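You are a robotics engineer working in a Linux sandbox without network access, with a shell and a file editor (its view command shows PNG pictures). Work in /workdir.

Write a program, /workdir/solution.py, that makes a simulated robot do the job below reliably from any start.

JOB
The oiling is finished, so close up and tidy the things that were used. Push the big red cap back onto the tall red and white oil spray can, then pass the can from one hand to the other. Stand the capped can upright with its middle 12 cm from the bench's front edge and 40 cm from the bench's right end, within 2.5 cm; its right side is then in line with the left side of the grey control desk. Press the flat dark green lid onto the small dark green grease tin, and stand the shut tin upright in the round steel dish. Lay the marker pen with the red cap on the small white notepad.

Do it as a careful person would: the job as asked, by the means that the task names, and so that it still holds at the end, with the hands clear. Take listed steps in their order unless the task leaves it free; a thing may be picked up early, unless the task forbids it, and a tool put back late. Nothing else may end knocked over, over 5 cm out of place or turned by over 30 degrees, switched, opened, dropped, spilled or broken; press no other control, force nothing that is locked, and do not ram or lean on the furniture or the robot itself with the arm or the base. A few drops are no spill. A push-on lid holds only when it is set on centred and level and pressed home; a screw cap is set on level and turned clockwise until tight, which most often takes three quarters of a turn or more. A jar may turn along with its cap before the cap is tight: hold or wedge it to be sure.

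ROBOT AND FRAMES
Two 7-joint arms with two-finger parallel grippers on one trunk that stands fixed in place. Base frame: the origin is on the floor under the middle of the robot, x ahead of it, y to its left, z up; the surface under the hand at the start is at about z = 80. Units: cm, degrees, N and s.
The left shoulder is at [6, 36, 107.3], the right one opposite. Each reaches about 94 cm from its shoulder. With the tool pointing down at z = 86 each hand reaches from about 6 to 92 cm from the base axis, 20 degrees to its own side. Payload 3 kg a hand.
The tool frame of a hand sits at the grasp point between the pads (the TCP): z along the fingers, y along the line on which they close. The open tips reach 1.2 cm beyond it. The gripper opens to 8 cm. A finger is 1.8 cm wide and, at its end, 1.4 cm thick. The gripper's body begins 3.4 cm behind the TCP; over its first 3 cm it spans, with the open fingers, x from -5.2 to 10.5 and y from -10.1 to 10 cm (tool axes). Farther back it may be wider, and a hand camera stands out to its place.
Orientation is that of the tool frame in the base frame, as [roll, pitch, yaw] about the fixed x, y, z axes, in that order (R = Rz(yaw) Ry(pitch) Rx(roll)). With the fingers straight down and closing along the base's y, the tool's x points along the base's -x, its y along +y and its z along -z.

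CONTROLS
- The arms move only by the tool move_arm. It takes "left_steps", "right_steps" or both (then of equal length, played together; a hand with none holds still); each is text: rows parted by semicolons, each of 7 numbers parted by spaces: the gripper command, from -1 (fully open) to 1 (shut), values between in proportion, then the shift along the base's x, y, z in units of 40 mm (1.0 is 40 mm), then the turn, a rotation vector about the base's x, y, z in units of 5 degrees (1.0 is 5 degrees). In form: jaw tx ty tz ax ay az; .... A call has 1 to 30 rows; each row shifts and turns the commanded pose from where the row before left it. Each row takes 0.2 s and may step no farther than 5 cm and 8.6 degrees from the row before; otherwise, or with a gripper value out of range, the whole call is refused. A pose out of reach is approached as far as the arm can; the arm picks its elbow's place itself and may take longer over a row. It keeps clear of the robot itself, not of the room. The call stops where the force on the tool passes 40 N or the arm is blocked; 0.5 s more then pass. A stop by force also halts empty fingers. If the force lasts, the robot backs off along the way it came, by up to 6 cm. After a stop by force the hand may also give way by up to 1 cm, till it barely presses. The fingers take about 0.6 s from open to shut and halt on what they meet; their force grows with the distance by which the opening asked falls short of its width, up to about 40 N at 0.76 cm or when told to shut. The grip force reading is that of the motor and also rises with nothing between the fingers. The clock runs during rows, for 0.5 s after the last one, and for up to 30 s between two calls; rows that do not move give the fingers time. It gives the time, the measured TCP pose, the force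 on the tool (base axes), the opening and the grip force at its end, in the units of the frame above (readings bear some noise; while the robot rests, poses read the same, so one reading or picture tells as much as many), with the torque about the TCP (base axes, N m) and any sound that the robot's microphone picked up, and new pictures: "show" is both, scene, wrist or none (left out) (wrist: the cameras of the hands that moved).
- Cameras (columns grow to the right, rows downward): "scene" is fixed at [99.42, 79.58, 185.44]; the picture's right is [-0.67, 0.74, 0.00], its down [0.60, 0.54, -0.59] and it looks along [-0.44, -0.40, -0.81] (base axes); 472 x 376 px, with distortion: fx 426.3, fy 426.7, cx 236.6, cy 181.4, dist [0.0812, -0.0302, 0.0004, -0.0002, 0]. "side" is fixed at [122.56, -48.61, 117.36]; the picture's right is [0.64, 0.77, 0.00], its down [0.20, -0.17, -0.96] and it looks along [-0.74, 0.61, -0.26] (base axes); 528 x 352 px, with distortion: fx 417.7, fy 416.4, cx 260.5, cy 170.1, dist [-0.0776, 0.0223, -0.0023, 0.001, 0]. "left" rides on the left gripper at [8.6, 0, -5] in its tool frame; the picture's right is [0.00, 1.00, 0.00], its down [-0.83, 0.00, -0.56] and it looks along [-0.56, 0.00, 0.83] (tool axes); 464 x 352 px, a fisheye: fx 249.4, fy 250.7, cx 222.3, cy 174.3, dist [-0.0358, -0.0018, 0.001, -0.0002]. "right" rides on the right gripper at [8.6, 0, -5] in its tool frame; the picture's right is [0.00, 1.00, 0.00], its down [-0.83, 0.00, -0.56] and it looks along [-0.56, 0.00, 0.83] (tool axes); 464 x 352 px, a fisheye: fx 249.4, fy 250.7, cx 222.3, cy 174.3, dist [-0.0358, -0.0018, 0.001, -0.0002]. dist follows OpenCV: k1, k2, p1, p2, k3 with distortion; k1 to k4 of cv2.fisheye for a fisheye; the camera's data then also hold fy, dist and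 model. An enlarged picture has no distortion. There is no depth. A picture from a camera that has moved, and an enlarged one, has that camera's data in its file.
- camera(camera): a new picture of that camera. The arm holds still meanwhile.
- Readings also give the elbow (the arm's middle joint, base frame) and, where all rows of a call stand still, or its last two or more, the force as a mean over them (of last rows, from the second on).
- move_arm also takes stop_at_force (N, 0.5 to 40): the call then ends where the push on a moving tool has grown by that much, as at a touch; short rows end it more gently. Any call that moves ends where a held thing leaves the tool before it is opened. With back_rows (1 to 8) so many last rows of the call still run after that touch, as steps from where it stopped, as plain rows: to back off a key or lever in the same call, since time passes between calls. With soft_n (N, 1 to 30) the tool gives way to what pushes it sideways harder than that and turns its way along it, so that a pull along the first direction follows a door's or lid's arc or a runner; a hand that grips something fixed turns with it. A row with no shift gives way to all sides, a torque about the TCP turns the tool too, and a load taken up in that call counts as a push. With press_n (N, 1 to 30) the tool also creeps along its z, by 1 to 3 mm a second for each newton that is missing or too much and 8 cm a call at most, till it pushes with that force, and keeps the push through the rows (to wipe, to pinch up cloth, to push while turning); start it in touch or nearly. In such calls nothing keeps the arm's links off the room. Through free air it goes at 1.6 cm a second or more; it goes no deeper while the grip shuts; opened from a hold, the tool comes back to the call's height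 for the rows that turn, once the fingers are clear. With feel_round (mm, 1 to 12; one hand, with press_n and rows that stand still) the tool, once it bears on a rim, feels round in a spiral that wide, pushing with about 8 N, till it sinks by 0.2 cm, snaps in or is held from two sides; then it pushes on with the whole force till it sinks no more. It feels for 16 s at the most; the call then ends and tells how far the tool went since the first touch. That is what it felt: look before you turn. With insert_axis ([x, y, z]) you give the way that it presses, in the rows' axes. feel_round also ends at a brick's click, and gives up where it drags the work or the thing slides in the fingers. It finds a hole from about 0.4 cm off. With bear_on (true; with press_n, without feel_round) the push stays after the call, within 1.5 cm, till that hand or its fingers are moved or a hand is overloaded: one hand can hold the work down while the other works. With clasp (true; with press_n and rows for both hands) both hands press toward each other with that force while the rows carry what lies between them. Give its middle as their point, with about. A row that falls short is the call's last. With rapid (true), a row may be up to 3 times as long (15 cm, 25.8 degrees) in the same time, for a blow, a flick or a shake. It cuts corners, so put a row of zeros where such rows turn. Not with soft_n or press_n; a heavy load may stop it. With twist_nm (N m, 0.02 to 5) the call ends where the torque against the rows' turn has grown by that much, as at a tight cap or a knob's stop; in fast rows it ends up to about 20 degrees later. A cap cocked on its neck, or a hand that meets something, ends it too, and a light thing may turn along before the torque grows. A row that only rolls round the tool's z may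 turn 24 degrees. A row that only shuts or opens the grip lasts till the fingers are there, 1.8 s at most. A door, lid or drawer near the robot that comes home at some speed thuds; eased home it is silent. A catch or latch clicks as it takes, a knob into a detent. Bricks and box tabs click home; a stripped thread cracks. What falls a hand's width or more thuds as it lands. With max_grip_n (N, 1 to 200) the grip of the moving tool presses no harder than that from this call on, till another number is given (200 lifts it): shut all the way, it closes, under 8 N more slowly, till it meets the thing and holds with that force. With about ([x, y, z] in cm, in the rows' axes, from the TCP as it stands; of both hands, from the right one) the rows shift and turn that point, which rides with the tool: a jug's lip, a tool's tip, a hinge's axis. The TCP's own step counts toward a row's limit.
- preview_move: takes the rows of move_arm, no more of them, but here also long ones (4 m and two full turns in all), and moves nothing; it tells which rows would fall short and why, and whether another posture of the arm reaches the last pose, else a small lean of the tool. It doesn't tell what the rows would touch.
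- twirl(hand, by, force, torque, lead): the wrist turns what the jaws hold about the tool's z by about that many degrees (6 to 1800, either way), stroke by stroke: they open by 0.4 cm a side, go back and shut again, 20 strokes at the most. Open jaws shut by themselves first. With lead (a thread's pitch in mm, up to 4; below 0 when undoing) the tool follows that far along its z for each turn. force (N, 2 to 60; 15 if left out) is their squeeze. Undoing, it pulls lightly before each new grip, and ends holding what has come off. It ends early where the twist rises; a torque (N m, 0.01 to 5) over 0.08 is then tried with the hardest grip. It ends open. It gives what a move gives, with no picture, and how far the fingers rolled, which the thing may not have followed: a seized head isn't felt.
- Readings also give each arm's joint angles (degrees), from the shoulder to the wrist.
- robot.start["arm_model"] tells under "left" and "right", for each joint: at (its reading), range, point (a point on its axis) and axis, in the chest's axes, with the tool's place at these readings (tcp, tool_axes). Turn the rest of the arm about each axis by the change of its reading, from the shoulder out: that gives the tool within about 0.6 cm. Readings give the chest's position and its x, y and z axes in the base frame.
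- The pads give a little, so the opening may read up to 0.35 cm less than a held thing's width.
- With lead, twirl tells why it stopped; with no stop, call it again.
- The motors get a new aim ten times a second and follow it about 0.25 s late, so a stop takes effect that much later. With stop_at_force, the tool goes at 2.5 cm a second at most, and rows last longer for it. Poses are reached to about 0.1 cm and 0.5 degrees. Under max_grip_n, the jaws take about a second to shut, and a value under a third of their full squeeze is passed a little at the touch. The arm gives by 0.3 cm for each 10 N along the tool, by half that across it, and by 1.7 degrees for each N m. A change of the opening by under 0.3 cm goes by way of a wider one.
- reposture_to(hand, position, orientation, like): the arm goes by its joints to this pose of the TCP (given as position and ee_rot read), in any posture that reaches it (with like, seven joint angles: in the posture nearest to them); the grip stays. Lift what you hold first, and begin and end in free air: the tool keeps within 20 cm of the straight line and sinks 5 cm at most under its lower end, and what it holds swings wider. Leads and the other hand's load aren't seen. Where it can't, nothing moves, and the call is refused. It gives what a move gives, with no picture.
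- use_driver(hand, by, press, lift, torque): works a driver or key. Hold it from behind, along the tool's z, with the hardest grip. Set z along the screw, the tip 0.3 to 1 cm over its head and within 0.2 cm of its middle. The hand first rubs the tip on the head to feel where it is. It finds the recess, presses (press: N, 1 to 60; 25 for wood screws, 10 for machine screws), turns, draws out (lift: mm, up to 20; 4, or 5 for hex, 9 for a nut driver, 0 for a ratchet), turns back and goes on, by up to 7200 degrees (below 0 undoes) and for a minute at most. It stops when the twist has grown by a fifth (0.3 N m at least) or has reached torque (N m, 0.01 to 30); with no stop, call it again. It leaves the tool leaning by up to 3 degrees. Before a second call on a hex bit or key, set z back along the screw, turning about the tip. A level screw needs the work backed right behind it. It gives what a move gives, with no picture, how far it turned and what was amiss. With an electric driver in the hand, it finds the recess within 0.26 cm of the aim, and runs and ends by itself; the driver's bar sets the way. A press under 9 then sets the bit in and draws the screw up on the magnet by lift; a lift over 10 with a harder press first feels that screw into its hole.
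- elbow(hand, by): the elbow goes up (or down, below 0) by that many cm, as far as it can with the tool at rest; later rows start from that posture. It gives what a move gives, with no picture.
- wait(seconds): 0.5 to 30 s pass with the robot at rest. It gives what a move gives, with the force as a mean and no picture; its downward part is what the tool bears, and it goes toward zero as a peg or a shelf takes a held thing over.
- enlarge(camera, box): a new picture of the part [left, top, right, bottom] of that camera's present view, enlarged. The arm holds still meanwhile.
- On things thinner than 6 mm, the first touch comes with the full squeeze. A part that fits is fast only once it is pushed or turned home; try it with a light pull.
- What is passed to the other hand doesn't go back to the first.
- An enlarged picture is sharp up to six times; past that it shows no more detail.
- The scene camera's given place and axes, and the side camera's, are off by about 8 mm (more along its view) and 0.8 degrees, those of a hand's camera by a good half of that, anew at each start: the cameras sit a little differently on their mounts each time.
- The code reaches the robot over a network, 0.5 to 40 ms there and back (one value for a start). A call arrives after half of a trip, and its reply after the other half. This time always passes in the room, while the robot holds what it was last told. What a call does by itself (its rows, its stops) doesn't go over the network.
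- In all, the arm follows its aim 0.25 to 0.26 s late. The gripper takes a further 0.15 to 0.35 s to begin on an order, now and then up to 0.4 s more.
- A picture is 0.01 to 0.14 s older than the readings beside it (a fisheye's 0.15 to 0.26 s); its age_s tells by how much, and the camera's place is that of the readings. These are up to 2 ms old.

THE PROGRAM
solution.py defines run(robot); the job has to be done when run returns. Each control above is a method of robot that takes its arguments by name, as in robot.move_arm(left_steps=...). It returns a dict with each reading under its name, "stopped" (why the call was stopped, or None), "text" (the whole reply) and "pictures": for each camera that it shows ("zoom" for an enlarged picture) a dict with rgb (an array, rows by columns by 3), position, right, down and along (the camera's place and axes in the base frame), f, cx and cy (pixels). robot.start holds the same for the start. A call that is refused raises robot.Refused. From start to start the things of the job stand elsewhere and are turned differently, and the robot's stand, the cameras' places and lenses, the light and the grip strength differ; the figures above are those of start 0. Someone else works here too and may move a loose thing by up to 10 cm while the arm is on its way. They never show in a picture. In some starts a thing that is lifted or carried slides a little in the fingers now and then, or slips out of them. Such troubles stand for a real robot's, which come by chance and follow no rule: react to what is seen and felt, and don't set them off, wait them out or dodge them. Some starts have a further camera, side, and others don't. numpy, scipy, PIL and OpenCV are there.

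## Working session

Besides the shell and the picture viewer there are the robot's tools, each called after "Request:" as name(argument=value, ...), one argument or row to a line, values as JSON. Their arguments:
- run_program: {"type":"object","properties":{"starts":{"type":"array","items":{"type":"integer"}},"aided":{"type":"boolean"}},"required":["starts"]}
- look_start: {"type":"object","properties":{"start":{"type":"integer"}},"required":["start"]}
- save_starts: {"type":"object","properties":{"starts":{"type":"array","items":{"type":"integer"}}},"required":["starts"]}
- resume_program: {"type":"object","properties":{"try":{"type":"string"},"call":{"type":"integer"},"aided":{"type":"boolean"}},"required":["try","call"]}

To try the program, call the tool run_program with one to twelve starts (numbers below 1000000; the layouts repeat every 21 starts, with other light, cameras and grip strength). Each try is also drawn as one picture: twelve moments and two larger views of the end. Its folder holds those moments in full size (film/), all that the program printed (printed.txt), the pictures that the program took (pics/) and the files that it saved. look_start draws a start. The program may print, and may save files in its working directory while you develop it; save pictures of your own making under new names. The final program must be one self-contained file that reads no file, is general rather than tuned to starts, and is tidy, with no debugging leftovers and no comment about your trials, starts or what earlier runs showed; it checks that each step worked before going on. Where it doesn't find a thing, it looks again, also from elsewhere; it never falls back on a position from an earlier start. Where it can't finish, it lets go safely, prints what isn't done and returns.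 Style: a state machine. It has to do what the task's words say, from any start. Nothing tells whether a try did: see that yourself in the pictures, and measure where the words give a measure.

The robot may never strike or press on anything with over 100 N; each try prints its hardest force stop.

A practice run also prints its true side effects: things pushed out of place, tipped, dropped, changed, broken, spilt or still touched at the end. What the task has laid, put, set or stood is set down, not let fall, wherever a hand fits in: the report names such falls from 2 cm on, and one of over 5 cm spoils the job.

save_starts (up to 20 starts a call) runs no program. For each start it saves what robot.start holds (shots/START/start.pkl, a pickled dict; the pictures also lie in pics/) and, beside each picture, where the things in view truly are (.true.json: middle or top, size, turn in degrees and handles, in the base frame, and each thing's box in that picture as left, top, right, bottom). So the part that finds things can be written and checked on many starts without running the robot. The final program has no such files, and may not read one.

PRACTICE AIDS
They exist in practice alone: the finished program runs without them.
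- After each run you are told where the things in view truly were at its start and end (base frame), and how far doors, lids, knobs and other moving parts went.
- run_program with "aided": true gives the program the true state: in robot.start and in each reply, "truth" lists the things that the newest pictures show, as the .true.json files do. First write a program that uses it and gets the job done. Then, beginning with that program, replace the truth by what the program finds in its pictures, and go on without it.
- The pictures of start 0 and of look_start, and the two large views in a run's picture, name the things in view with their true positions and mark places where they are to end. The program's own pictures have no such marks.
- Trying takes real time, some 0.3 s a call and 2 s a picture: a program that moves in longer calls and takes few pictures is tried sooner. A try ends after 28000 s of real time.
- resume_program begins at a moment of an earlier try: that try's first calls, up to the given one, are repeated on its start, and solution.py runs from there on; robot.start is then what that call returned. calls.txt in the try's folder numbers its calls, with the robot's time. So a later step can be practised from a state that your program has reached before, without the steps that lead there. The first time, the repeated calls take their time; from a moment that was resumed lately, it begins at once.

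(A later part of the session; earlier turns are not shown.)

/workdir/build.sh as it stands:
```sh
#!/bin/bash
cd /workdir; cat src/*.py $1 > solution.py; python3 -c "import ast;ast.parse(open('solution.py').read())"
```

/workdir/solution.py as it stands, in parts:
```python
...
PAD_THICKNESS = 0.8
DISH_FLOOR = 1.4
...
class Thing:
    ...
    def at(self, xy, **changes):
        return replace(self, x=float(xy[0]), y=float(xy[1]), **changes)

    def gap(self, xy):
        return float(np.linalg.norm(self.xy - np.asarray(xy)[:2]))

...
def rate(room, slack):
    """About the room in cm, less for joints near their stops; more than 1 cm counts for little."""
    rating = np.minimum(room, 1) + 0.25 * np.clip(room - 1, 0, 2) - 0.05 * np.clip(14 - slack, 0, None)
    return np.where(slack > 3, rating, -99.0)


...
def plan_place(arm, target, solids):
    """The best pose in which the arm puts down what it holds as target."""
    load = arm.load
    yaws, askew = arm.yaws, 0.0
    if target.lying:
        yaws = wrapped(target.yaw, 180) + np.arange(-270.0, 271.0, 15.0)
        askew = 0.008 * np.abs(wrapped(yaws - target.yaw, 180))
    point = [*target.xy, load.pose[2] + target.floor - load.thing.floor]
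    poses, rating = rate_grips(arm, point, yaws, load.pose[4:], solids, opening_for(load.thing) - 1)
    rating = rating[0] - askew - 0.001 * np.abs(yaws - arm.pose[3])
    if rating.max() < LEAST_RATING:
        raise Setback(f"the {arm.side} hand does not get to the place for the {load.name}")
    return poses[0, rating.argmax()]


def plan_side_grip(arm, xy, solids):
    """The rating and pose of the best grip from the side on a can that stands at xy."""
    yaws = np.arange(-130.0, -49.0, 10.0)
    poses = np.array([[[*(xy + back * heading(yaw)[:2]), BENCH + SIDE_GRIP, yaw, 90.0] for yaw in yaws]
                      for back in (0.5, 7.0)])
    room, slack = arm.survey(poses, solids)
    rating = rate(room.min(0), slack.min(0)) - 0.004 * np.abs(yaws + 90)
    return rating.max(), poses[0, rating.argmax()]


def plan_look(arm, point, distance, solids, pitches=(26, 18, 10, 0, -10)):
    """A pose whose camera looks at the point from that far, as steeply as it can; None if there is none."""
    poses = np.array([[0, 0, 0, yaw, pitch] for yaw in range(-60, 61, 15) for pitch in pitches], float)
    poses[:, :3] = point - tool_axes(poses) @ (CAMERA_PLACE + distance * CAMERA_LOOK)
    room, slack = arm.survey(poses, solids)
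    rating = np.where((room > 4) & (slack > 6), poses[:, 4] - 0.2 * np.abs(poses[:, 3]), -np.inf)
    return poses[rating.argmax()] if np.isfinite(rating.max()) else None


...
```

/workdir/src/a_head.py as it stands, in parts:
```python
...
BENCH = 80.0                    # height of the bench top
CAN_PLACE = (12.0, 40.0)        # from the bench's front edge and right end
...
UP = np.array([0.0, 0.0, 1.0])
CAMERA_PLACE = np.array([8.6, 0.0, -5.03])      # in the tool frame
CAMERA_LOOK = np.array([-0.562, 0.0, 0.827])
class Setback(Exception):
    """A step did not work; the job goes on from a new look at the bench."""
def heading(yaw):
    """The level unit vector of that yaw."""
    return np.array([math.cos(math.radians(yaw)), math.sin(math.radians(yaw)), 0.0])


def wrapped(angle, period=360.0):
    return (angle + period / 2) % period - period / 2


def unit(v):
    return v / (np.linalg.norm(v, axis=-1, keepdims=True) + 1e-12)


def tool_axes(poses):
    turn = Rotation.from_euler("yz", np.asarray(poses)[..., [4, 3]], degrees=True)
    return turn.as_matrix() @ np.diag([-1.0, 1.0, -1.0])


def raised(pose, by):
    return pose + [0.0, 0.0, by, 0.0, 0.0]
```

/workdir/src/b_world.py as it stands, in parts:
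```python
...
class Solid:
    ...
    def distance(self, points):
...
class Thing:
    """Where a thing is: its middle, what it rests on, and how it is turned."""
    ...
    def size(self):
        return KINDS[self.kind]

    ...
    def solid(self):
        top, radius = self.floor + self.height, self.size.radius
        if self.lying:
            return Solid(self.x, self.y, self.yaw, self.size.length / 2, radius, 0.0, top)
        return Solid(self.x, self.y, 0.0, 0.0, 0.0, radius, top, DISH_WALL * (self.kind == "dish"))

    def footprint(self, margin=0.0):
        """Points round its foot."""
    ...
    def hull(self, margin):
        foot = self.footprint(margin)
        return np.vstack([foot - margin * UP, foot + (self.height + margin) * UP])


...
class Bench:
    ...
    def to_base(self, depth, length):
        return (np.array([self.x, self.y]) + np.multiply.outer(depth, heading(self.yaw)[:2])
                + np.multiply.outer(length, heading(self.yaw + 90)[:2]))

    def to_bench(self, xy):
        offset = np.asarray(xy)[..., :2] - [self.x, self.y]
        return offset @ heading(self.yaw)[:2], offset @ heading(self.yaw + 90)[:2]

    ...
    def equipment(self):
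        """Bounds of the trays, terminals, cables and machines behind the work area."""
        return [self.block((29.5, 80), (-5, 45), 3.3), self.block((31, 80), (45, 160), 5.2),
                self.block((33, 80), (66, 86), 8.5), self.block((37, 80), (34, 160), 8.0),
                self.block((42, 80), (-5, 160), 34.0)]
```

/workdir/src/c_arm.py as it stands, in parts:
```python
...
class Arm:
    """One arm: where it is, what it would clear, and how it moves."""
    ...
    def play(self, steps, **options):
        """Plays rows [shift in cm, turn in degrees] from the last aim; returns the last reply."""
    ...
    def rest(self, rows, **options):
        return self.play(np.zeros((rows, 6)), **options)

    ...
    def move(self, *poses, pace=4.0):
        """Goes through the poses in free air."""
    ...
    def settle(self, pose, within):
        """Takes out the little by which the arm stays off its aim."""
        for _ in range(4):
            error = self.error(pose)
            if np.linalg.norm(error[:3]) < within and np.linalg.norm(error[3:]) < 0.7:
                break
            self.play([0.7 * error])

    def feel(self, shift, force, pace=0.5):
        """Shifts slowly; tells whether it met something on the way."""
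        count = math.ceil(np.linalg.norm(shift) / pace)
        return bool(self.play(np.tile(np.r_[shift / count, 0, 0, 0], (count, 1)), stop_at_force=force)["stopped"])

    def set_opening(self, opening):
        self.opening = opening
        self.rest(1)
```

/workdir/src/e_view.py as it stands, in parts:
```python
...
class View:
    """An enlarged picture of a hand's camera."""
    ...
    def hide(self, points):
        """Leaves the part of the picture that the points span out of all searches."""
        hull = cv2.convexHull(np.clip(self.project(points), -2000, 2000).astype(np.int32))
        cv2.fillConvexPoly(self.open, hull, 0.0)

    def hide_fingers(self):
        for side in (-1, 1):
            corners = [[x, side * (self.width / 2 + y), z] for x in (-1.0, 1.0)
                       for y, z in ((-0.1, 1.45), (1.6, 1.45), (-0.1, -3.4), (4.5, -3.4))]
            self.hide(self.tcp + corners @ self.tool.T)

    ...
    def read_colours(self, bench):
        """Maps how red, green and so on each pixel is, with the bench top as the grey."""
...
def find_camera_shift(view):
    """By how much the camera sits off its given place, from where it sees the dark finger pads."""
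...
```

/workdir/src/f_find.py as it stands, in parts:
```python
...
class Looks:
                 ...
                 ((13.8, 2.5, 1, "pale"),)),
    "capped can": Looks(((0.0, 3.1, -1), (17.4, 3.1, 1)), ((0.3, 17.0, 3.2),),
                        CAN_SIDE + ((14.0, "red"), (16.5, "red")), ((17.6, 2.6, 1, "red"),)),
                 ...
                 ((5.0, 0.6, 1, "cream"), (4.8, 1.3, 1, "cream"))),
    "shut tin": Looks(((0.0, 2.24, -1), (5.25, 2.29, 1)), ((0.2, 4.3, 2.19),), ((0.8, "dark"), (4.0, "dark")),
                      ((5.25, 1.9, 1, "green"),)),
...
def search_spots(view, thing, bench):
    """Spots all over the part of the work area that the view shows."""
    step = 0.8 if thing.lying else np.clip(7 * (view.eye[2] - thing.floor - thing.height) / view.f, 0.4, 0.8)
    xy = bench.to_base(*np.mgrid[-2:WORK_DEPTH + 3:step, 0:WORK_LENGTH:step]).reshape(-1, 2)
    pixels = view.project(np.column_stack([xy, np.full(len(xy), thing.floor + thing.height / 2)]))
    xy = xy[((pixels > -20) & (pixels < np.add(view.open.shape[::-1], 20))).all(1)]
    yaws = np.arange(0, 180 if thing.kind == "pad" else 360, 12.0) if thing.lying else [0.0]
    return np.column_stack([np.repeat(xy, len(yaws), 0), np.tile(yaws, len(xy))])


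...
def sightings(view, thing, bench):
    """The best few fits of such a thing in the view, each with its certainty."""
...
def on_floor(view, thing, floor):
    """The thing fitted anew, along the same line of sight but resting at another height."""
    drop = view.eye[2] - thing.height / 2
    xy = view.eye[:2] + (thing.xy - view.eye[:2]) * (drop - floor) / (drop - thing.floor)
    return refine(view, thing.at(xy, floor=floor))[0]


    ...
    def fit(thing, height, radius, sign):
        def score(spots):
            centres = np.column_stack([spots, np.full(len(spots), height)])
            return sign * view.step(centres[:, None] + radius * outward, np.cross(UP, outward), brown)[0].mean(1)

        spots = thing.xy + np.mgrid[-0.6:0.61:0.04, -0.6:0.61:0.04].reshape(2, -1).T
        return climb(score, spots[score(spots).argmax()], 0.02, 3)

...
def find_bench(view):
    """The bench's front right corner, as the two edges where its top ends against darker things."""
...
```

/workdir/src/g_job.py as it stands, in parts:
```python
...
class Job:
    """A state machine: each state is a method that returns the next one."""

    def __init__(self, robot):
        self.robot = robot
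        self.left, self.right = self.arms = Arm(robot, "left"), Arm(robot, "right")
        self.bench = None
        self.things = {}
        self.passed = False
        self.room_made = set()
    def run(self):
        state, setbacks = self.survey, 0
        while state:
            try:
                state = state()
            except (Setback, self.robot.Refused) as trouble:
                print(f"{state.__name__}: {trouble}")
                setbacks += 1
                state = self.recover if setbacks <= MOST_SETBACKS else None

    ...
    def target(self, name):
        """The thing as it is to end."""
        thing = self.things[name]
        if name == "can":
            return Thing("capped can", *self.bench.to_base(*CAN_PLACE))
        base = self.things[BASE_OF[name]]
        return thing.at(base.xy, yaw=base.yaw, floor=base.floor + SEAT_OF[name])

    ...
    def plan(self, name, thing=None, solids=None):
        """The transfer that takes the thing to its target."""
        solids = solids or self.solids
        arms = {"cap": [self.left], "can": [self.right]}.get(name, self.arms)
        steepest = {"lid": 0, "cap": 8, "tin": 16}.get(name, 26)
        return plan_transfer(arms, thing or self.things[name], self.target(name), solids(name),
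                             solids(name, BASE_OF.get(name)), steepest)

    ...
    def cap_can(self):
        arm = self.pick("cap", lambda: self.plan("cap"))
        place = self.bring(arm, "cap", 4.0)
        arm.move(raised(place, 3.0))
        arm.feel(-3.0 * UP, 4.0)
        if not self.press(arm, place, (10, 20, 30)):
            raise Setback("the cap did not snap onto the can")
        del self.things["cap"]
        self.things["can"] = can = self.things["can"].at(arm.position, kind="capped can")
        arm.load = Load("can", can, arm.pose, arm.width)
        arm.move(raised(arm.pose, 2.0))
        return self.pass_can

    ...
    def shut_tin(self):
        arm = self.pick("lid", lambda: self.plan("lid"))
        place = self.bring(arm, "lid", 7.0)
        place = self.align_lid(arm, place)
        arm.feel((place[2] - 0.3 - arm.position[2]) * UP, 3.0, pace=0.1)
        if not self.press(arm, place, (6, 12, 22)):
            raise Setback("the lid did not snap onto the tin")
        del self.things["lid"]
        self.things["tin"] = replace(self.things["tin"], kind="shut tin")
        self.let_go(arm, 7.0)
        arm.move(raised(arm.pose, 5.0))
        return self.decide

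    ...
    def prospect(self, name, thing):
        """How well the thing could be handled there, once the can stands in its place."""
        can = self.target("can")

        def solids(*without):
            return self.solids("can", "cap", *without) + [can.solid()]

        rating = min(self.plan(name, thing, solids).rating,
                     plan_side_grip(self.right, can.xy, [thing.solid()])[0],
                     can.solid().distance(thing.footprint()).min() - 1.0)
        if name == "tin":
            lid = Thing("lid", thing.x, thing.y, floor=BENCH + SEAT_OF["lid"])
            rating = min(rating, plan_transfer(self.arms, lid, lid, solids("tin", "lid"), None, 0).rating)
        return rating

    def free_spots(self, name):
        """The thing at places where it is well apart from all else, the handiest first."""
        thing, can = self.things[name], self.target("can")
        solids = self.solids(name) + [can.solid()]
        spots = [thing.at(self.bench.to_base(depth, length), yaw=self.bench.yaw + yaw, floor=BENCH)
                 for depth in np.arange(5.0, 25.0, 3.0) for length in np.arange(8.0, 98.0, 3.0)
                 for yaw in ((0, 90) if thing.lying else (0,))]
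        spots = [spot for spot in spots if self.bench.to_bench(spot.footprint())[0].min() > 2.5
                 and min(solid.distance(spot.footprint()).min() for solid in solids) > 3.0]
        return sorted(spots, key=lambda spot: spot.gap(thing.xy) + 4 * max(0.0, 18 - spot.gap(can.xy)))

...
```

```bash
cd /workdir && sed -i 's/np.mgrid\[-2:WORK_DEPTH + 3:step/np.mgrid[-2:WORK_DEPTH + 1:step/' src/f_find.py && cat > src/d_plan.py <<'E'
# ----------------------------------------------------------------- planning

GOOD_RATING = 0.6
LEAST_RATING = -0.8
SIDE_GRIP = 7.8                 # how far over its foot the can is taken from the side
PITCHES = np.array([0.0, 8, -8, 16, -16, 26, -26])


@dataclass
class Load:
    """What a hand holds: the thing as it was picked up, and the hand's pose then."""
    name: str
    thing: Thing
    pose: np.ndarray
    width: float

    @property
    def offset(self):
        """How far the thing's middle lies ahead of the TCP; across, the fingers centre it."""
        return (self.thing.xy - self.pose[:2]) @ heading(self.pose[3])[:2]

    def carried(self, pose):
        """The thing, with the hand at that pose."""
        change = pose - self.pose
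        return self.thing.at(pose[:3] + self.offset * heading(pose[3]),
                             yaw=self.thing.yaw + change[3], floor=self.thing.floor + change[2])

    def pose_for(self, target, yaw):
        """The pose of that yaw which puts the thing's middle and foot at the target's."""
        xy = target.xy - self.offset * heading(yaw)[:2]
        return np.array([*xy, self.pose[2] + target.floor - self.thing.floor, yaw, self.pose[4]])

    def underside(self):
        """Points round its foot, from the TCP, however the hand is turned."""
        reach = np.linalg.norm(self.thing.footprint()[:, :2] - self.pose[:2], axis=1).max()
        ring = [part * reach * heading(yaw) for yaw in range(0, 360, 30) for part in (0.5, 1)]
        return np.array(ring) + (self.thing.floor - self.pose[2]) * UP


@dataclass
class Transfer:
    rating: float
    arm: Arm
    pick: np.ndarray
    opening: float


def opening_for(thing, spare=2.2):
    return min(8.0, 2 * thing.size.radius + spare)


def rate(room, slack):
    """About the room in cm, less for joints near their stops; more than 1 cm counts for little."""
    rating = np.minimum(room, 1) + 0.25 * np.clip(room - 1, 0, 2) - 0.05 * np.clip(14 - slack, 0, None)
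    return np.where(slack > 3, rating, -99.0)


def rate_grips(arm, poses, solids, opening):
    """Rates poses by the room there and on the way down."""
    room, slack = arm.survey(np.stack([poses, raised(poses, 5.0)]), solids, opening)
    return rate(room.min(0), slack.min(0)) - 0.001 * np.abs(poses[..., 3] + 25 * arm.outward)


def grips(thing, yaws, pitches, along=0.0):
    """Poses [pitch, yaw] that hold the thing, that far along it, with the fingertips just off its floor."""
    x, y = thing.xy + along * heading(thing.yaw)[:2]
    tips = 1.2 * np.cos(np.radians(pitches)) + 0.9 * np.abs(np.sin(np.radians(pitches)))
    heights = thing.floor + np.maximum(thing.size.grip, tips + 0.15)
    return np.array([[[x, y, z, yaw, pitch] for yaw in yaws] for z, pitch in zip(heights, pitches)])


def place_yaws(arm, target):
    """Yaws of the hand that put a thing down as target, and what each loses by laying it askew."""
    if not target.lying:
        return arm.yaws, 0.0
    yaws = wrapped(target.yaw, 180) + np.arange(-270.0, 271.0, 15.0)
    return yaws, 0.008 * np.abs(wrapped(yaws - target.yaw, 180))


def plan_transfer(arms, thing, target, solids, place_solids=None, steepest=16):
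    """The best hand and grip to take a thing and put it down as target, tilted as before."""
    pitches = PITCHES[np.abs(PITCHES) <= steepest]
    ways = [(2.2, 0.0), (1.0, 0.0)] + [(1.0, along) for along in (-3.5, 3.5) if thing.lying]
    put_down, best = {}, None
    for arm in arms:
        yaws, askew = place_yaws(arm, target)
        put_down[arm] = (rate_grips(arm, grips(target, yaws, pitches), place_solids or solids,
                                    opening_for(thing, 1.2)) - askew).max(1)
    for spare, along in ways:
        for arm in arms:
            yaws = wrapped(thing.yaw, 180) + np.array([-180.0, 0.0, 180.0]) if thing.lying else arm.yaws
            picks = grips(thing, yaws, pitches, along)
            pick_up = rate_grips(arm, picks, solids, opening_for(thing, spare))
            both = np.array([pick_up.max(1), put_down[arm]])
            rating = (0.8 * both.min(0) + 0.2 * both.max(0) - 0.025 * np.abs(pitches)
                      - 0.25 * (2.2 - spare) - 0.05 * abs(along))
            k = int(rating.argmax())
            if best is None or rating[k] > best.rating:
                best = Transfer(rating[k], arm, picks[k, pick_up[k].argmax()], opening_for(thing, spare))
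        if best.rating > GOOD_RATING:
            break
    return best


def plan_place(arm, target, solids):
    """The best pose in which the arm puts down what it holds as target."""
    yaws, askew = place_yaws(arm, target)
    poses = np.array([arm.load.pose_for(target, yaw) for yaw in yaws])
    rating = rate_grips(arm, poses, solids, opening_for(target, 1.2)) - askew - 0.001 * np.abs(yaws - arm.pose[3])
    if rating.max() < LEAST_RATING:
        raise Setback(f"the {arm.side} hand does not get to the place for the {arm.load.name}")
    return poses[rating.argmax()]


def plan_side_grip(arm, xy, solids):
    """The rating and pose of the best grip from the side on a can that stands at xy."""
    yaws = np.arange(-130.0, -49.0, 10.0)
    poses = np.array([[[*(xy + back * heading(yaw)[:2]), BENCH + SIDE_GRIP, yaw, 90.0] for yaw in yaws]
                      for back in (0.5, 7.0)])
    room, slack = arm.survey(poses, solids)
    rating = rate(room.min(0), slack.min(0)) - 0.004 * np.abs(yaws + 90)
    return rating.max(), poses[0, rating.argmax()]


def plan_look(arm, point, distance, solids):
    """A pose whose camera looks at the point from that far, as steeply as it can; None if there is none."""
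    pitches = [arm.pose[4]] if arm.load else (26, 18, 10, 0, -10)
    poses = np.array([[0, 0, 0, yaw, pitch] for yaw in range(-60, 61, 15) for pitch in pitches], float)
    poses[:, :3] = point - tool_axes(poses) @ (CAMERA_PLACE + distance * CAMERA_LOOK)
    room, slack = arm.survey(poses, solids, 8.0, arm.load and arm.load.underside())
    rating = np.where((room > 3) & (slack > 6), poses[:, 4] - 0.2 * np.abs(poses[:, 3]), -np.inf)
    return poses[rating.argmax()] if np.isfinite(rating.max()) else None


def plan_route(arm, goal, solids, bench):
    """Up, across and down to the goal, clear of everything; a load goes low and stays over the bench."""
    start, way = arm.pose, goal - arm.pose
    near = np.linalg.norm(way[:2]) < 3 and np.abs(way[3:]).max() < 10
    lowest = max(start[2], goal[2], 0 if arm.load or near else BENCH + 21)
    heights = lowest + np.arange(0.0, 27.0, 2.0)
    bends = np.array([0.0, 5, -5, 10, -10, 16, -16] if arm.load and not near else [0.0])
    middles = start + way / 2 + bends[:, None] * np.r_[np.cross(UP, unit(way[:3] * [1, 1, 0])), 0, 0]
    legs = np.concatenate([np.linspace(start, middles, 12), np.linspace(middles, goal, 12)]).transpose(1, 0, 2)
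    legs = np.repeat(legs[:, None], len(heights), 1)
    legs[..., 2] = heights[:, None]
    room, slack = arm.survey(legs, solids, max(arm.opening, arm.width), arm.load and arm.load.underside())
    wanted = np.minimum(2.5, np.linspace(room[0, 0, 0], room[0, 0, -1], 24).clip(0.5) + np.hanning(24) * 6)
    merit = np.minimum((room - wanted).min(2), 0) - 0.01 * heights
    strays = (bench.to_bench(middles)[0] < 5)[:, None] | (slack.min(2) < 3)
    merit[1:] -= (0.003 * np.abs(bends)[:, None] + 10 * strays)[1:]
    bend, height = np.unravel_index(merit.argmax(), merit.shape)
    return [*legs[bend, height, [0, 11, -1] if bend else [0, -1]], goal]


E
cat > src/g_place.py <<'E'
# ------------------------------------------------- looking and handling

NAMES = ("dish", "pad", "cap", "can", "tin", "pen", "lid")      # one that is found may cover those after it
LOOK_DISTANCE = 42.0
FIRST_LOOKS = ((16, 14), (16, 38), (20, 58), (20, 82))          # depth and length on the bench
FURTHER_LOOKS = ((10, 26), (22, 48), (10, 70), (16, 98))


class Workplace:
    """The two arms and what is known of the bench, with the ways to look at things and to handle them."""

    def __init__(self, robot):
        self.robot = robot
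        self.left, self.right = self.arms = Arm(robot, "left"), Arm(robot, "right")
        self.bench = None
        self.loose = list(NAMES)
        self.things = {}

    def solids(self, *without):
        held = [arm.load.name for arm in self.arms if arm.load]
        things = [thing.solid() for name, thing in self.things.items() if name not in (*without, *held)]
        return things + self.bench.equipment()

    def floor_under(self, thing):
        dish, pad = self.things.get("dish"), self.things.get("pad")
        if dish and thing.gap(dish.xy) < dish.size.radius - DISH_WALL:
            return BENCH + DISH_FLOOR
        if pad and pad.solid().distance(np.array([thing.x, thing.y, BENCH])) < 0:
            return BENCH + PAD_THICKNESS
        return BENCH

    # ---- looking

    def picture(self, arm, box):
        arm.rest(1)
        return View(self.robot.enlarge(camera=arm.side, box=box)["pictures"]["zoom"], arm)

    def look(self, arm, box):
        view = self.picture(arm, box)
        view.hide_fingers()
        if arm.load:
            view.hide(arm.load.carried(arm.pose).hull(0.25))
        view.read_colours(self.bench)
        return view

    def measure_bench(self):
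        """Finds the bench's corner, and where the hands' cameras really sit."""
        for x, y, z in ((59, -38, 114), (54, -46, 118), (62, -30, 122)):
            self.right.move(np.array([x, y, z, 0.0, 20.0]))
            view = self.picture(self.right, WIDE_BOX)
            self.bench = find_bench(view)
            if self.bench:
                break
        else:
            raise Setback("the bench's corner is not to be seen")
        for arm, lengths in ((self.right, (20, 8, 32)), (self.left, (94, 104, 84))):
            best = 0.0
            for length in lengths:
                self.travel(arm, np.r_[self.bench.to_base(4, length), BENCH + 22, 0, 40])
                shift, contrast = find_camera_shift(self.picture(arm, FINGER_BOX))
                if contrast > best:
                    arm.camera_shift, best = shift, contrast
                if contrast > 0.25:
                    break
        self.bench = find_bench(view) or self.bench

    def view_from_above(self, arm, xy):
        """A list with the view of that point of the bench, or an empty one if the arm cannot look there."""
        pose = plan_look(arm, np.r_[xy, BENCH], LOOK_DISTANCE, self.solids())
        if pose is None:
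            return []
        self.travel(arm, pose)
        return [self.look(arm, WIDE_BOX)]

    def look_round(self):
        """Finds all things anew."""
        missing = self.loose
        for spots in (FIRST_LOOKS, FURTHER_LOOKS):
            views = []
            for depth, length in spots:
                xy = self.bench.to_base(depth, length)
                views += self.view_from_above(self.left if xy[1] > 2 else self.right, xy)
            missing = self.recognise(views, missing)
            if not missing:
                return
        raise Setback("not to be seen: " + ", ".join(missing))

    def look_again(self, arm, name):
        """Finds the thing anew from where the hand is; tells how far its farthest part has moved."""
        before = self.things[name]
        if self.recognise([self.look(arm, HOVER_BOX)], [name]):
            if self.recognise(self.view_from_above(arm, before.xy), [name]):
                raise Setback(f"the {name} is no longer where it was")
            return math.inf
        thing = self.things[name]
        turned = abs(wrapped(thing.yaw - before.yaw, 180)) if thing.lying else 0.0
        return thing.gap(before.xy) + math.radians(turned) * thing.size.length / 4

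    def recognise(self, views, sought):
        """Takes from the views the places of the things sought, and of others that have plainly moved.

        Returns the names of those sought in vain.
        """
        missing = []
        for name in self.loose:
            if any(arm.load and arm.load.name == name for arm in self.arms):
                continue
            known = self.things.get(name)
            form = known or Thing(name, 0.0, 0.0, lying=name in ("pen", "pad"))
            fits = [(*fit, view) for view in views for fit in sightings(view, form, self.bench)]
            thing, certainty, view = max(fits, key=lambda fit: fit[1], default=(form, 0.0, None))
            moved = thing.gap(known.xy) if known else math.inf
            if name in sought:
                seen = certainty > (0.17 if moved < 1.2 else 0.27 if form.kind == "can" else 0.45)
            else:
                seen = certainty > 0.7 and 2.0 < moved < 13.0
            if seen:
                floor = BENCH if name in ("dish", "pad") else self.floor_under(thing)
                self.things[name] = thing if floor == thing.floor else on_floor(view, thing, floor)
            elif name in sought:
                missing.append(name)
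            if name in self.things and name not in ("dish", "pad", *missing):
                for view in views:
                    view.hide(self.things[name].hull(0.1))
        return missing

    # ---- handling

    def travel(self, arm, goal):
        other = self.left if arm is self.right else self.right
        if not other.load:
            self.park(other)
        arm.move(*plan_route(arm, goal, self.solids(), self.bench))

    def park(self, arm):
        if np.linalg.norm(arm.position - arm.home[:3]) > 3:
            arm.opening = 8.0
            arm.move(*plan_route(arm, arm.home, self.solids(), self.bench))

    def pick(self, name, plan):
        """Goes down to the thing, looking at it on the way, and grips it; returns the arm that holds it."""
        for _ in range(5):
            transfer, planned = plan(), self.things[name]
            if transfer.rating < LEAST_RATING:
                raise Setback(f"no hand gets at the {name}")
            arm, over = transfer.arm, max(planned.height - planned.size.grip, 0.0) + 2.2
            hold = Load(name, planned, transfer.pick, 0.0)

            def grip():
                thing = self.things[name]
                return hold.pose_for(thing, hold.pose[3] + wrapped(thing.yaw - planned.yaw, 180))

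            arm.opening = transfer.opening
            self.travel(arm, raised(grip(), over + 3.5))
            if self.look_again(arm, name) < 1.2:
                arm.move(raised(grip(), over))
                if self.look_again(arm, name) < 0.5:
                    break
        else:
            raise Setback(f"the {name} does not keep still")
        pose = grip()
        arm.settle(raised(pose, over), 0.15)
        if arm.feel(-over * UP, 5.0, pace=0.35) and arm.position[2] > pose[2] + 0.5:
            raise Setback(f"the hand met something on its way to the {name}")
        arm.settle(pose, 0.15)
        self.close(arm, name, self.things[name])
        return arm

    def close(self, arm, name, thing):
        arm.set_opening(0.0)
        if abs(arm.width - 2 * thing.size.radius) > 0.5:
            raise Setback(f"the fingers missed the {name}")
        arm.load = Load(name, thing, arm.pose, arm.width)

    def let_go(self, arm, opening):
        arm.load = None
        arm.set_opening(opening)

    def lower(self, arm, floor):
        """Lowers what the arm holds till it rests, at about that height, and lets go of it."""
        load = arm.load
        if not arm.feel((floor - 1.0 - load.carried(arm.pose).floor) * UP, 3.0, pace=0.25):
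            raise Setback(f"the {load.name} met nothing to rest on")
        thing = load.carried(arm.pose)
        if thing.floor > floor + 1.5:
            raise Setback(f"the {load.name} met something on its way down")
        self.let_go(arm, opening_for(thing, 1.2 if thing.size.radius < 3 else 2.2))
        self.things[load.name] = replace(thing, floor=floor)

    def set_down(self, arm, place, floor):
        name = arm.load.name
        arm.move(raised(place, 1.5))
        self.lower(arm, floor)
        arm.move(raised(arm.pose, self.things[name].height - self.things[name].size.grip + 5.0), pace=2.0)

    def put(self, arm, target):
        """Carries what the arm holds to a free place and sets it down there."""
        place = plan_place(arm, target, self.solids())
        self.travel(arm, raised(place, 1.5))
        self.set_down(arm, place, target.floor)


E
rm src/g_job.py; cat > src/h_job.py <<'E'
# ------------------------------------------------------------------ the job

BASE_OF = {"cap": "can", "lid": "tin", "tin": "dish", "pen": "pad"}
SEAT_OF = {"cap": 13.05, "lid": 4.35, "tin": DISH_FLOOR, "pen": PAD_THICKNESS}      # over the base's foot
LEEWAY = {"can": 1.5, "tin": 2.5, "pen": 2.5}
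MOST_SETBACKS = 10
MOST_REVIEWS = 3


class Job(Workplace):
    """A state machine: each state is a method that returns the next one."""

    def __init__(self, robot):
        super().__init__(robot)
        self.passed = False
        self.reviews = 0
        self.handy_at = {}

    def run(self):
        state, setbacks = self.survey, 0
        while state:
            try:
                state = state()
            except (Setback, self.robot.Refused) as trouble:
                print(f"{state.__name__}: {trouble}")
                setbacks += 1
                state = self.recover if setbacks <= MOST_SETBACKS else self.give_up

    # ---- what is to be done

    def target(self, name):
        """The thing as it is to end."""
        if name == "can":
            return Thing("capped can", *self.bench.to_base(*CAN_PLACE))
        base = self.things[BASE_OF[name]]
        return self.things[name].at(base.xy, yaw=base.yaw, floor=base.floor + SEAT_OF[name])

    def is_placed(self, name):
        if name not in self.things or BASE_OF.get(name, name) not in self.things:
            return False
        return self.things[name].gap(self.target(name).xy) < LEEWAY[name]

    def steps_left(self):
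        steps = (("cap" not in self.loose, self.cap_can, "push the cap onto the can"),
                 (self.passed, self.pass_can, "pass the can to the other hand"),
                 (self.passed and self.is_placed("can"), self.stand_can, "stand the can in its place"),
                 ("lid" not in self.loose, self.shut_tin, "press the lid onto the tin"),
                 ("lid" not in self.loose and self.is_placed("tin"), self.stow_tin, "stand the tin in the dish"),
                 (self.is_placed("pen"), self.lay_pen, "lay the pen on the notepad"))
        return [(state, words) for done, state, words in steps if not done]

    def plan(self, name, thing=None, solids=None):
        """The transfer that takes the thing to its target."""
        solids = solids or self.solids
        arms = {"cap": [self.left], "can": [self.right]}.get(name, self.arms)
        steepest = {"lid": 0, "cap": 8, "tin": 16}.get(name, 26)
        return plan_transfer(arms, thing or self.things[name], self.target(name), solids(name),
                             solids(name, BASE_OF.get(name)), steepest)

    def hemmed_in(self):
        """A thing still to be handled that has too little room where it is, with its rating; else None."""
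        for name in ("tin", "lid", "pen"):
            if name not in self.loose or (name != "lid" and "lid" not in self.loose and self.is_placed(name)):
                continue
            thing = self.things[name]
            if name not in self.handy_at or thing.gap(self.handy_at[name]) > 1.5:
                rating = self.prospect(name, thing)
                if rating < GOOD_RATING:
                    return name, rating
                self.handy_at[name] = thing.xy
        return None

    # ---- states

    def survey(self):
        if not self.bench:
            self.measure_bench()
        self.look_round()
        return self.decide

    def decide(self):
        steps = self.steps_left()
        if not steps:
            return self.review
        return self.make_room if self.hemmed_in() else steps[0][0]

    def make_room(self):
        """Moves aside a thing that the can, standing in its place, or something else would hem in."""
        name, rating = self.hemmed_in()

        def plan(spot):
            return plan_transfer(self.arms, self.things[name], spot, self.solids(name), None, 26)

        best, least = None, rating + 0.3
        on_the_spot = plan(self.things[name]).rating
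        for spot in self.free_spots(name)[:60]:
            rating = self.prospect(name, spot)
            if rating > least and plan(spot).rating > max(LEAST_RATING, on_the_spot - 0.5):
                best, least = spot, rating
                if rating > GOOD_RATING + 0.3:
                    break
        if best:
            self.put(self.pick(name, lambda: plan(best)), best)
        self.handy_at[name] = self.things[name].xy
        return self.decide

    def cap_can(self):
        arm = self.pick("cap", lambda: self.plan("cap"))
        place = self.bring(arm, "cap", 4.5)
        arm.move(raised(place, 3.2))
        arm.settle(raised(place, 3.2), 0.1)
        arm.feel(-3.2 * UP, 4.0, pace=0.3)
        if not self.press(arm, (10, 20, 30)):
            raise Setback("the cap did not snap onto the can")
        can = self.join("cap", arm, "capped can")
        arm.load = Load("can", can, arm.pose, arm.width)
        arm.move(raised(arm.pose, 2.0))
        return self.pass_can

    def pass_can(self):
        left, right = self.arms
        target = self.target("can")
        if not left.load:
            self.pick("can", lambda: plan_transfer([left], self.things["can"], target, self.solids("can"), None, 0))
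        _, grip = plan_side_grip(right, target.xy, self.solids())
        lift, back = 2.0, np.r_[heading(grip[3]), 0, 0]
        self.travel(left, raised(left.load.pose_for(target, grip[3]), lift))
        right.opening = 8.0
        self.travel(right, raised(grip + 14 * back, lift + 4))
        right.move(raised(grip + 6 * back, lift))
        left.rest(1)
        if right.feel(-6 * back[:3], 5.0):
            raise Setback("the right hand met something on its way to the can")
        self.close(right, "can", left.load.carried(left.pose))
        self.let_go(left, 8.0)
        self.passed = True
        left.move(raised(left.pose, 5.0))
        self.park(left)
        return self.stand_can

    def stand_can(self):
        arm = self.right
        if arm.load:
            self.lower(arm, BENCH)
            self.withdraw(arm)
        else:
            self.put(self.pick("can", lambda: self.plan("can")), self.target("can"))
        return self.decide

    def shut_tin(self):
        arm = self.pick("lid", lambda: self.plan("lid"))
        self.bring(arm, "lid", 3.0)
        for _ in range(4):
            if self.seat_lid(arm):
                break
        else:
            raise Setback("the lid did not snap onto the tin")
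        tin = self.join("lid", arm, "shut tin")
        arm.load = Load("tin", tin, arm.pose, arm.width)
        self.set_down(arm, raised(arm.pose, -0.7), tin.floor)
        return self.decide

    def stow_tin(self):
        arm = self.pick("tin", lambda: self.plan("tin"))
        self.set_down(arm, self.bring(arm, "tin", 4.8), self.target("tin").floor)
        return self.decide

    def lay_pen(self):
        arm = self.pick("pen", lambda: self.plan("pen"))
        self.set_down(arm, self.bring(arm, "pen", 3.0), self.target("pen").floor)
        return self.decide

    def review(self):
        """Looks whether all is as it should be."""
        self.look_round()
        self.reviews += 1
        if self.steps_left():
            return self.decide if self.reviews < MOST_REVIEWS else self.give_up
        return self.finish

    def finish(self):
        for arm in self.arms:
            self.park(arm)
        print("The job is done.")
        return None

    def recover(self):
        self.free_hands()
        return self.survey

    def give_up(self):
        try:
            self.free_hands()
        except (Setback, self.robot.Refused) as trouble:
            print(f"give_up: {trouble}")
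        print("Not done: " + "; ".join(words for _, words in self.steps_left()))
        return None

    # ---- parts of states

    def prospect(self, name, thing):
        """How well the thing could be handled there, once the can stands in its place."""
        can = self.target("can")

        def solids(*without):
            return self.solids("can", "cap", *without) + [can.solid()]

        rating = self.plan(name, thing, solids).rating
        if not self.passed:
            rating = min(rating, plan_side_grip(self.right, can.xy, [thing.solid()])[0],
                         can.solid().distance(thing.footprint()).min() - 1.0)
        if thing.kind == "tin":
            lid = Thing("lid", thing.x, thing.y, floor=thing.floor + SEAT_OF["lid"])
            rating = min(rating, plan_transfer(self.arms, lid, lid, solids("tin", "lid"), None, 0).rating)
        return rating

    def free_spots(self, name):
        """The thing at places where it is well apart from all else, the handiest first."""
        thing, can = self.things[name], self.target("can")
        solids = [replace(solid, wall=0.0) for solid in self.solids(name)] + [can.solid()]
        spots = [thing.at(self.bench.to_base(depth, length), yaw=self.bench.yaw + yaw, floor=BENCH)
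                 for depth in np.arange(5.0, 25.0, 3.0) for length in np.arange(8.0, 98.0, 3.0)
                 for yaw in ((0, 90) if thing.lying else (0,))]
        spots = [spot for spot in spots if self.bench.to_bench(spot.footprint())[0].min() > 2.5
                 and min(solid.distance(spot.footprint()).min() for solid in solids) > 3.0]
        return sorted(spots, key=lambda spot: spot.gap(thing.xy) + 4 * max(0.0, 18 - spot.gap(can.xy)))

    def bring(self, arm, name, height):
        """Carries the thing to that height over its base; returns the pose that puts it there."""
        for _ in range(4):
            place = plan_place(arm, self.target(name), self.solids(BASE_OF[name]))
            self.travel(arm, raised(place, height))
            if self.look_again(arm, BASE_OF[name]) < 1.0:
                return arm.load.pose_for(self.target(name), place[3])
        raise Setback(f"the {BASE_OF[name]} does not keep still")

    def press(self, arm, forces):
        """Presses down ever harder; tells whether something snapped home."""
        for force in forces:
            if "snap" in str(arm.rest(8, press_n=force, insert_axis=[0, 0, -1]).get("heard")):
                return True
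        return False

    def seat_lid(self, arm):
        """Centres the lid over the tin by sight and presses it on; tells whether it snapped home."""
        tin = self.things["tin"]
        rim = replace(tin, floor=tin.floor + tin.height)
        arm.move(raised(arm.load.pose_for(rim, arm.pose[3]), 0.75))
        for _ in range(5):
            offset = find_lid_offset(self.picture(arm, CLOSE_BOX), arm.load.carried(arm.pose), tin)
            if offset is None or np.linalg.norm(offset) < 0.06:
                break
            arm.play([np.r_[0.8 * offset, 0, 0, 0, 0]])
        arm.feel(-1.9 * UP, 3.0, pace=0.12)
        touch = arm.pose
        if self.press(arm, (6, 12)) or (arm.load.carried(arm.pose).floor < rim.floor - 0.3 and self.press(arm, (20, 30))):
            return True
        arm.load = replace(arm.load, thing=arm.load.thing.at(arm.load.carried(touch).xy, floor=rim.floor), pose=touch)
        arm.move(raised(touch, 2.2))
        self.look_again(arm, "tin")
        return False

    def join(self, name, arm, kind):
        """Notes that the cap or lid in the hand has become part of its base; returns the two as one thing."""
        base = self.things[BASE_OF[name]].at(arm.load.carried(arm.pose).xy, kind=kind)
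        self.loose.remove(name)
        del self.things[name]
        self.things[BASE_OF[name]] = base
        return base

    def withdraw(self, arm):
        """Draws the open hand back along its fingers, then up."""
        back = np.r_[-arm.axes[:, 2], 0, 0]
        away = raised(arm.pose, 0.5) + 7 * back
        arm.move(away, pace=1.5)
        if arm.pose[4] > 45:
            arm.move(raised(away + 8 * back, 14))

    def free_hands(self):
        """Sets down what the hands hold and draws them clear."""
        for arm in sorted(self.arms, key=lambda arm: bool(arm.load)):
            arm.rest(1)
            arm.aim = arm.position, arm.axes
            if arm.load and arm.pose[4] < 45:
                arm.move(raised(arm.pose, 3.5))
                self.put(arm, self.things[arm.load.name])
            elif arm.load:
                self.lower(arm, BENCH)
                self.withdraw(arm)
            elif arm.position[2] < BENCH + 21:
                arm.set_opening(min(8.0, max(arm.opening, arm.width + 1.2)))
                self.withdraw(arm)


def run(robot):
    Job(robot).run()
E
cat > dev/hook.py <<'E'


# ======================= development only =======================
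import pickle,sys,traceback,time
TN={'penetrating oil can':'can','lid':'cap','grease tin':'tin','grease tin lid':'lid','marker pen':'pen','pad of test records':'pad','steel parts dish':'dish','front of the bench':'bench'}
LOG=[]; TRUTH={}; CALLS=[]
def where():
    f=sys._getframe(2); names=[]
    while f and len(names)<6:
        if f.f_code.co_name not in('play','run','rest','picture','look','<lambda>','<module>'): names.append(f.f_code.co_name)
        if f.f_code.co_name=='run': break
        f=f.f_back
    return '/'.join(names[::-1])
class Spy:
    def __init__(s,r): s.r=r; s.start=r.start; s.Refused=r.Refused; s.last=r.start; s.n=0; s.note(r.start); s.job=None
    def note(s,rep):
        s.seen={TN[t['name']]:t for t in rep.get('truth') or [] if t['name'] in TN}; TRUTH.update(s.seen)
    def move_arm(s,**k):
        rep=s.r.move_arm(**k); s.last=rep; s.n+=1
        h='left' if 'left_steps' in k else 'right'
        opt={a:b for a,b in k.items() if 'steps' not in a and a!='insert_axis'}
        CALLS.append('%d t%.1f %s %s n%d %s -> %s %s w%.2f F%s T%s j%s %s %s'%(s.n,rep['t'],where(),h[0],k[h+'_steps'].count(';')+1,opt or '',rep[h+'_position'],rep[h+'_ee_rot'],rep[h+'_gripper_width'],rep.get(h+'_mean force',rep[h+'_wrist_force']),rep[h+'_wrist_torque'],np.round(rep[h+'_joint angles']).astype(int).tolist(),str(rep['stopped'] or '').replace('the force on the tool changed by as much as was asked','touch').split('; the commanded')[0],{a:b for a,b in rep.items() if a not in s.start and 'mean' not in a and a not in('truth','stops so far') and 'joints allow' not in a and 'stopped in' not in a} or ''))
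        return rep
    def enlarge(s,**k):
        rep=s.r.enlarge(**k); s.note(rep); s.n+=1
        p=dict(rep['pictures']['zoom']); p['rgb']=cv2.imencode('.png',p['rgb'])[1]
        arm=getattr(s.job,k['camera']); held=arm.load and arm.load.carried(arm.pose)
        LOG.append(dict(n=s.n,tag=where(),cam=k['camera'],box=k['box'],pic=p,truth=s.seen,shift=arm.camera_shift,held=held and held.__dict__,things={n:t.__dict__ for n,t in s.job.things.items()},bench=s.job.bench and s.job.bench.__dict__,last={a:b for a,b in s.last.items() if a not in('pictures','truth','text')}))
        CALLS.append('%d pic %s %s'%(s.n,k['camera'],where()))
        if held and arm.load.name in s.seen:
            t=s.seen[arm.load.name]; d=np.array([*(np.array(t['centre'][:2])-held.xy),t['foot_top_z'][0]-held.floor])
            CALLS[-1]+=' held err %s tilt %s'%(d.round(2),t['tilt'])
            if 'lid'==arm.load.name and 'tin' in s.seen: CALLS[-1]+=' true off %s'%(np.array(s.seen['tin']['centre'])-t['centre'])[:2].round(2)
        return rep
def dump():
    pickle.dump(LOG,open('log.pkl','wb')); open('trace.txt','w').write('\n'.join(CALLS))
_flo=find_lid_offset
def find_lid_offset(*a):
    r=_flo(*a); CALLS.append(CALLS[-1].split()[0]+'   offset %s'%(None if r is None else r.round(2))); return r
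class DevJob(Job):
    def recognise(s,views,sought):
        missing=super().recognise(views,sought); out=[]
        for n in s.things:
            if n in TRUTH and not any(a.load and a.load.name==n for a in s.arms):
                t=TRUTH[n]; d=s.things[n].xy-t['centre'][:2]
                if n in sought or np.hypot(*d)>1: out.append('%s %s%s'%(n,d.round(2),' tilt %s'%t['tilt'] if t['tilt']>8 else ''))
                if np.hypot(*d)>1 and n in s.robot.seen: print('   off',s.robot.n,n,d.round(1),t['centre'],t['tilt'])
        CALLS.append('%d   seen %s missing %s'%(s.robot.n,', '.join(out),missing))
        return missing
    def recover(s):
        print('   at call',s.robot.n); return super().recover()
def run(robot):
    try:
        spy=Spy(robot); j=spy.job=DevJob(spy); j.run()
        if j.bench and 'bench' in TRUTH: CALLS.append('999 bench err %s'%np.round([j.bench.x-TRUTH['bench']['top'][0]+14.2,j.bench.y-TRUTH['bench']['top'][1]+80,j.bench.yaw],2))
    finally: dump()
E
./build.sh dev/hook.py
```

```text
(no output)
```

Request:
run_program(
  starts=[0,8],
  aided=true,
)

```text
start 0: the program ran to its end; ended at 1515 s after 658 calls; force stops 0; side effects: none; picture: runs/010_start0/film.png
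truly, at the start (base frame, cm): penetrating oil can middle [66.2, 23.0, 88.1], turned -90.0 degrees; front of the bench top [58.2, 35.0, 80.0], turned -90.0 degrees; grease tin middle [68.1, 5.5, 82.5], turned 39.0 degrees; parts dish top [52.3, 11.7, 81.4], turned -176.0 degrees; marker pen middle [68.0, -21.0, 80.9], turned -90.0 degrees; pad of test records middle [55.6, -15.9, 80.4], turned 87.0 degrees; grease tin lid middle [67.0, -7.0, 80.5], turned -90.0 degrees; end cap middle [81.7, -15.6, 82.9], turned -90.0 degrees; end cap middle [81.5, -20.6, 82.9], turned -50.0 degrees; steel parts dish middle [52.3, 11.7, 82.1], turned -176.0 degrees; end cap middle [81.7, -25.6, 82.9], turned -10.0 degrees; finished cylinder middle [81.7, -15.6, 81.5], turned -90.0 degrees; tray of finished cylinders middle [79.2, -20.5, 80.6], turned -90.0 degrees; finished cylinder middle [81.5, -20.6, 81.5], turned -50.0 degrees; lid middle [65.0, 35.0, 82.3], turned -90.0 degrees; finished cylinder middle [81.7, -25.6, 81.5], turned -10.0 degrees
truly, at the end (base frame, cm): penetrating oil can middle [55.9, -4.9, 88.1], turned 170.0 degrees; front of the bench top [58.2, 35.0, 80.0], turned -90.0 degrees; grease tin middle [52.3, 11.5, 83.9], turned 24.0 degrees; parts dish top [52.3, 11.7, 81.4], turned -176.0 degrees; marker pen middle [68.0, -21.0, 80.9], turned -90.0 degrees; pad of test records middle [55.6, -15.9, 80.4], turned 87.0 degrees; lid middle [55.9, -4.9, 95.3], turned -144.0 degrees; end cap middle [81.5, -20.6, 82.9], turned -50.0 degrees; end cap middle [81.7, -25.6, 82.9], turned -10.0 degrees; end cap middle [81.7, -15.6, 82.9], turned -90.0 degrees; finished cylinder middle [81.5, -20.6, 81.5], turned -50.0 degrees; tray of finished cylinders middle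 [79.2, -20.5, 80.6], turned -90.0 degrees; finished cylinder middle [81.7, -25.6, 81.5], turned -10.0 degrees; finished cylinder middle [81.7, -15.6, 81.5], turned -90.0 degrees; reject tray middle [79.2, -37.0, 80.6], turned -90.0 degrees; end cap middle [93.0, -22.0, 82.9], turned -90.0 degrees
truly, parts that move: upper coils slides from 0 (shut) to 8 (open) mm: 0 at the start, 0 to 0 on the way, 0 at the end; spring feeder slide slides from 0 (shut) to 66 (open) mm: 0 at the start, 0 to 0 on the way, 0 at the end
lay_pen: the pen does not keep still
   at call 163
lay_pen: the pen does not keep still
   at call 210
lay_pen: the pen does not keep still
   at call 260
lay_pen: the pen does not keep still
   at call 311
lay_pen: the pen does not keep still
   at call 361
lay_pen: the pen does not keep still
   at call 412
lay_pen: the pen does not keep still
   at call 461
lay_pen: the pen does not keep still
   at call 512
lay_pen: the pen does not keep still
   at call 560
lay_pen: the pen does not keep still
   at call 607
lay_pen: the pen does not keep still
Not done: lay the pen on the notepad

start 8: the program ran to its end; ended at 1173 s after 684 calls; force stops 0; side effects: none; picture: runs/010_start8/film.png
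truly, at the start (base frame, cm): penetrating oil can middle [70.3, 19.4, 88.1], turned -54.0 degrees; front of the bench top [58.2, 35.0, 80.0], turned -90.0 degrees; grease tin middle [68.8, 2.7, 82.5], turned -113.0 degrees; parts dish top [52.4, 14.9, 81.4], turned 108.0 degrees; marker pen middle [64.8, -19.0, 80.9], turned 155.0 degrees; pad of test records middle [49.4, -19.8, 80.4], turned -170.0 degrees; grease tin lid middle [67.0, -7.0, 80.5], turned -90.0 degrees; lid middle [65.0, 35.0, 82.3], turned -90.0 degrees; end cap middle [81.7, -15.6, 82.9], turned -90.0 degrees; end cap middle [81.5, -20.6, 82.9], turned -50.0 degrees; tray of finished cylinders middle [79.2, -20.5, 80.6], turned -90.0 degrees; finished cylinder middle [81.7, -15.6, 81.5], turned -90.0 degrees; end cap middle [81.7, -25.6, 82.9], turned -10.0 degrees; finished cylinder middle [81.5, -20.6, 81.5], turned -50.0 degrees; steel parts dish middle [52.4, 14.9, 82.1], turned 108.0 degrees; finished cylinder middle [81.7, -25.6, 81.5], turned -10.0 degrees
truly, at the end (base frame, cm): penetrating oil can middle [55.9, -4.9, 88.1], turned -134.0 degrees; front of the bench top [58.2, 35.0, 80.0], turned -90.0 degrees; grease tin middle [52.4, 14.9, 83.9], turned -128.0 degrees; parts dish top [52.4, 14.9, 81.4], turned 108.0 degrees; marker pen middle [58.2, -18.1, 81.3], turned 169.0 degrees; pad of test records middle [49.4, -19.8, 80.4], turned -170.0 degrees; lid middle [55.9, -4.9, 95.3], turned 4.0 degrees; tray of finished cylinders middle [79.2, -20.5, 80.6], turned -90.0 degrees; end cap middle [81.5, -20.6, 82.9], turned -50.0 degrees; end cap middle [81.7, -15.6, 82.9], turned -90.0 degrees; finished cylinder middle [81.5, -20.6, 81.5], turned -50.0 degrees; finished cylinder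 middle [81.7, -15.6, 81.5], turned -90.0 degrees; end cap middle [81.7, -25.6, 82.9], turned -10.0 degrees; finished cylinder middle [81.7, -25.6, 81.5], turned -10.0 degrees; reject tray middle [79.2, -37.0, 80.6], turned -90.0 degrees; end cap middle [93.0, -22.0, 82.9], turned -90.0 degrees
truly, parts that move: upper coils slides from 0 (shut) to 8 (open) mm: 0 at the start, 0 to 0 on the way, 0 at the end; spring feeder slide slides from 0 (shut) to 66 (open) mm: 0 at the start, 0 to 0 on the way, 0 at the end
cap_can: the cap slipped out of the left hand
   at call 57
lay_pen: the pad is no longer where it was
   at call 178
recover: the pen slipped out of the right hand
   at call 182
lay_pen: the pen does not keep still
   at call 245
lay_pen: the pen does not keep still
   at call 309
lay_pen: the pen does not keep still
   at call 370
lay_pen: the pen does not keep still
   at call 439
lay_pen: the pen does not keep still
   at call 498
lay_pen: the pen does not keep still
   at call 552
lay_pen: the pen does not keep still
   at call 621
lay_pen: the pen does not keep still
Not done: lay the pen on the notepad
```

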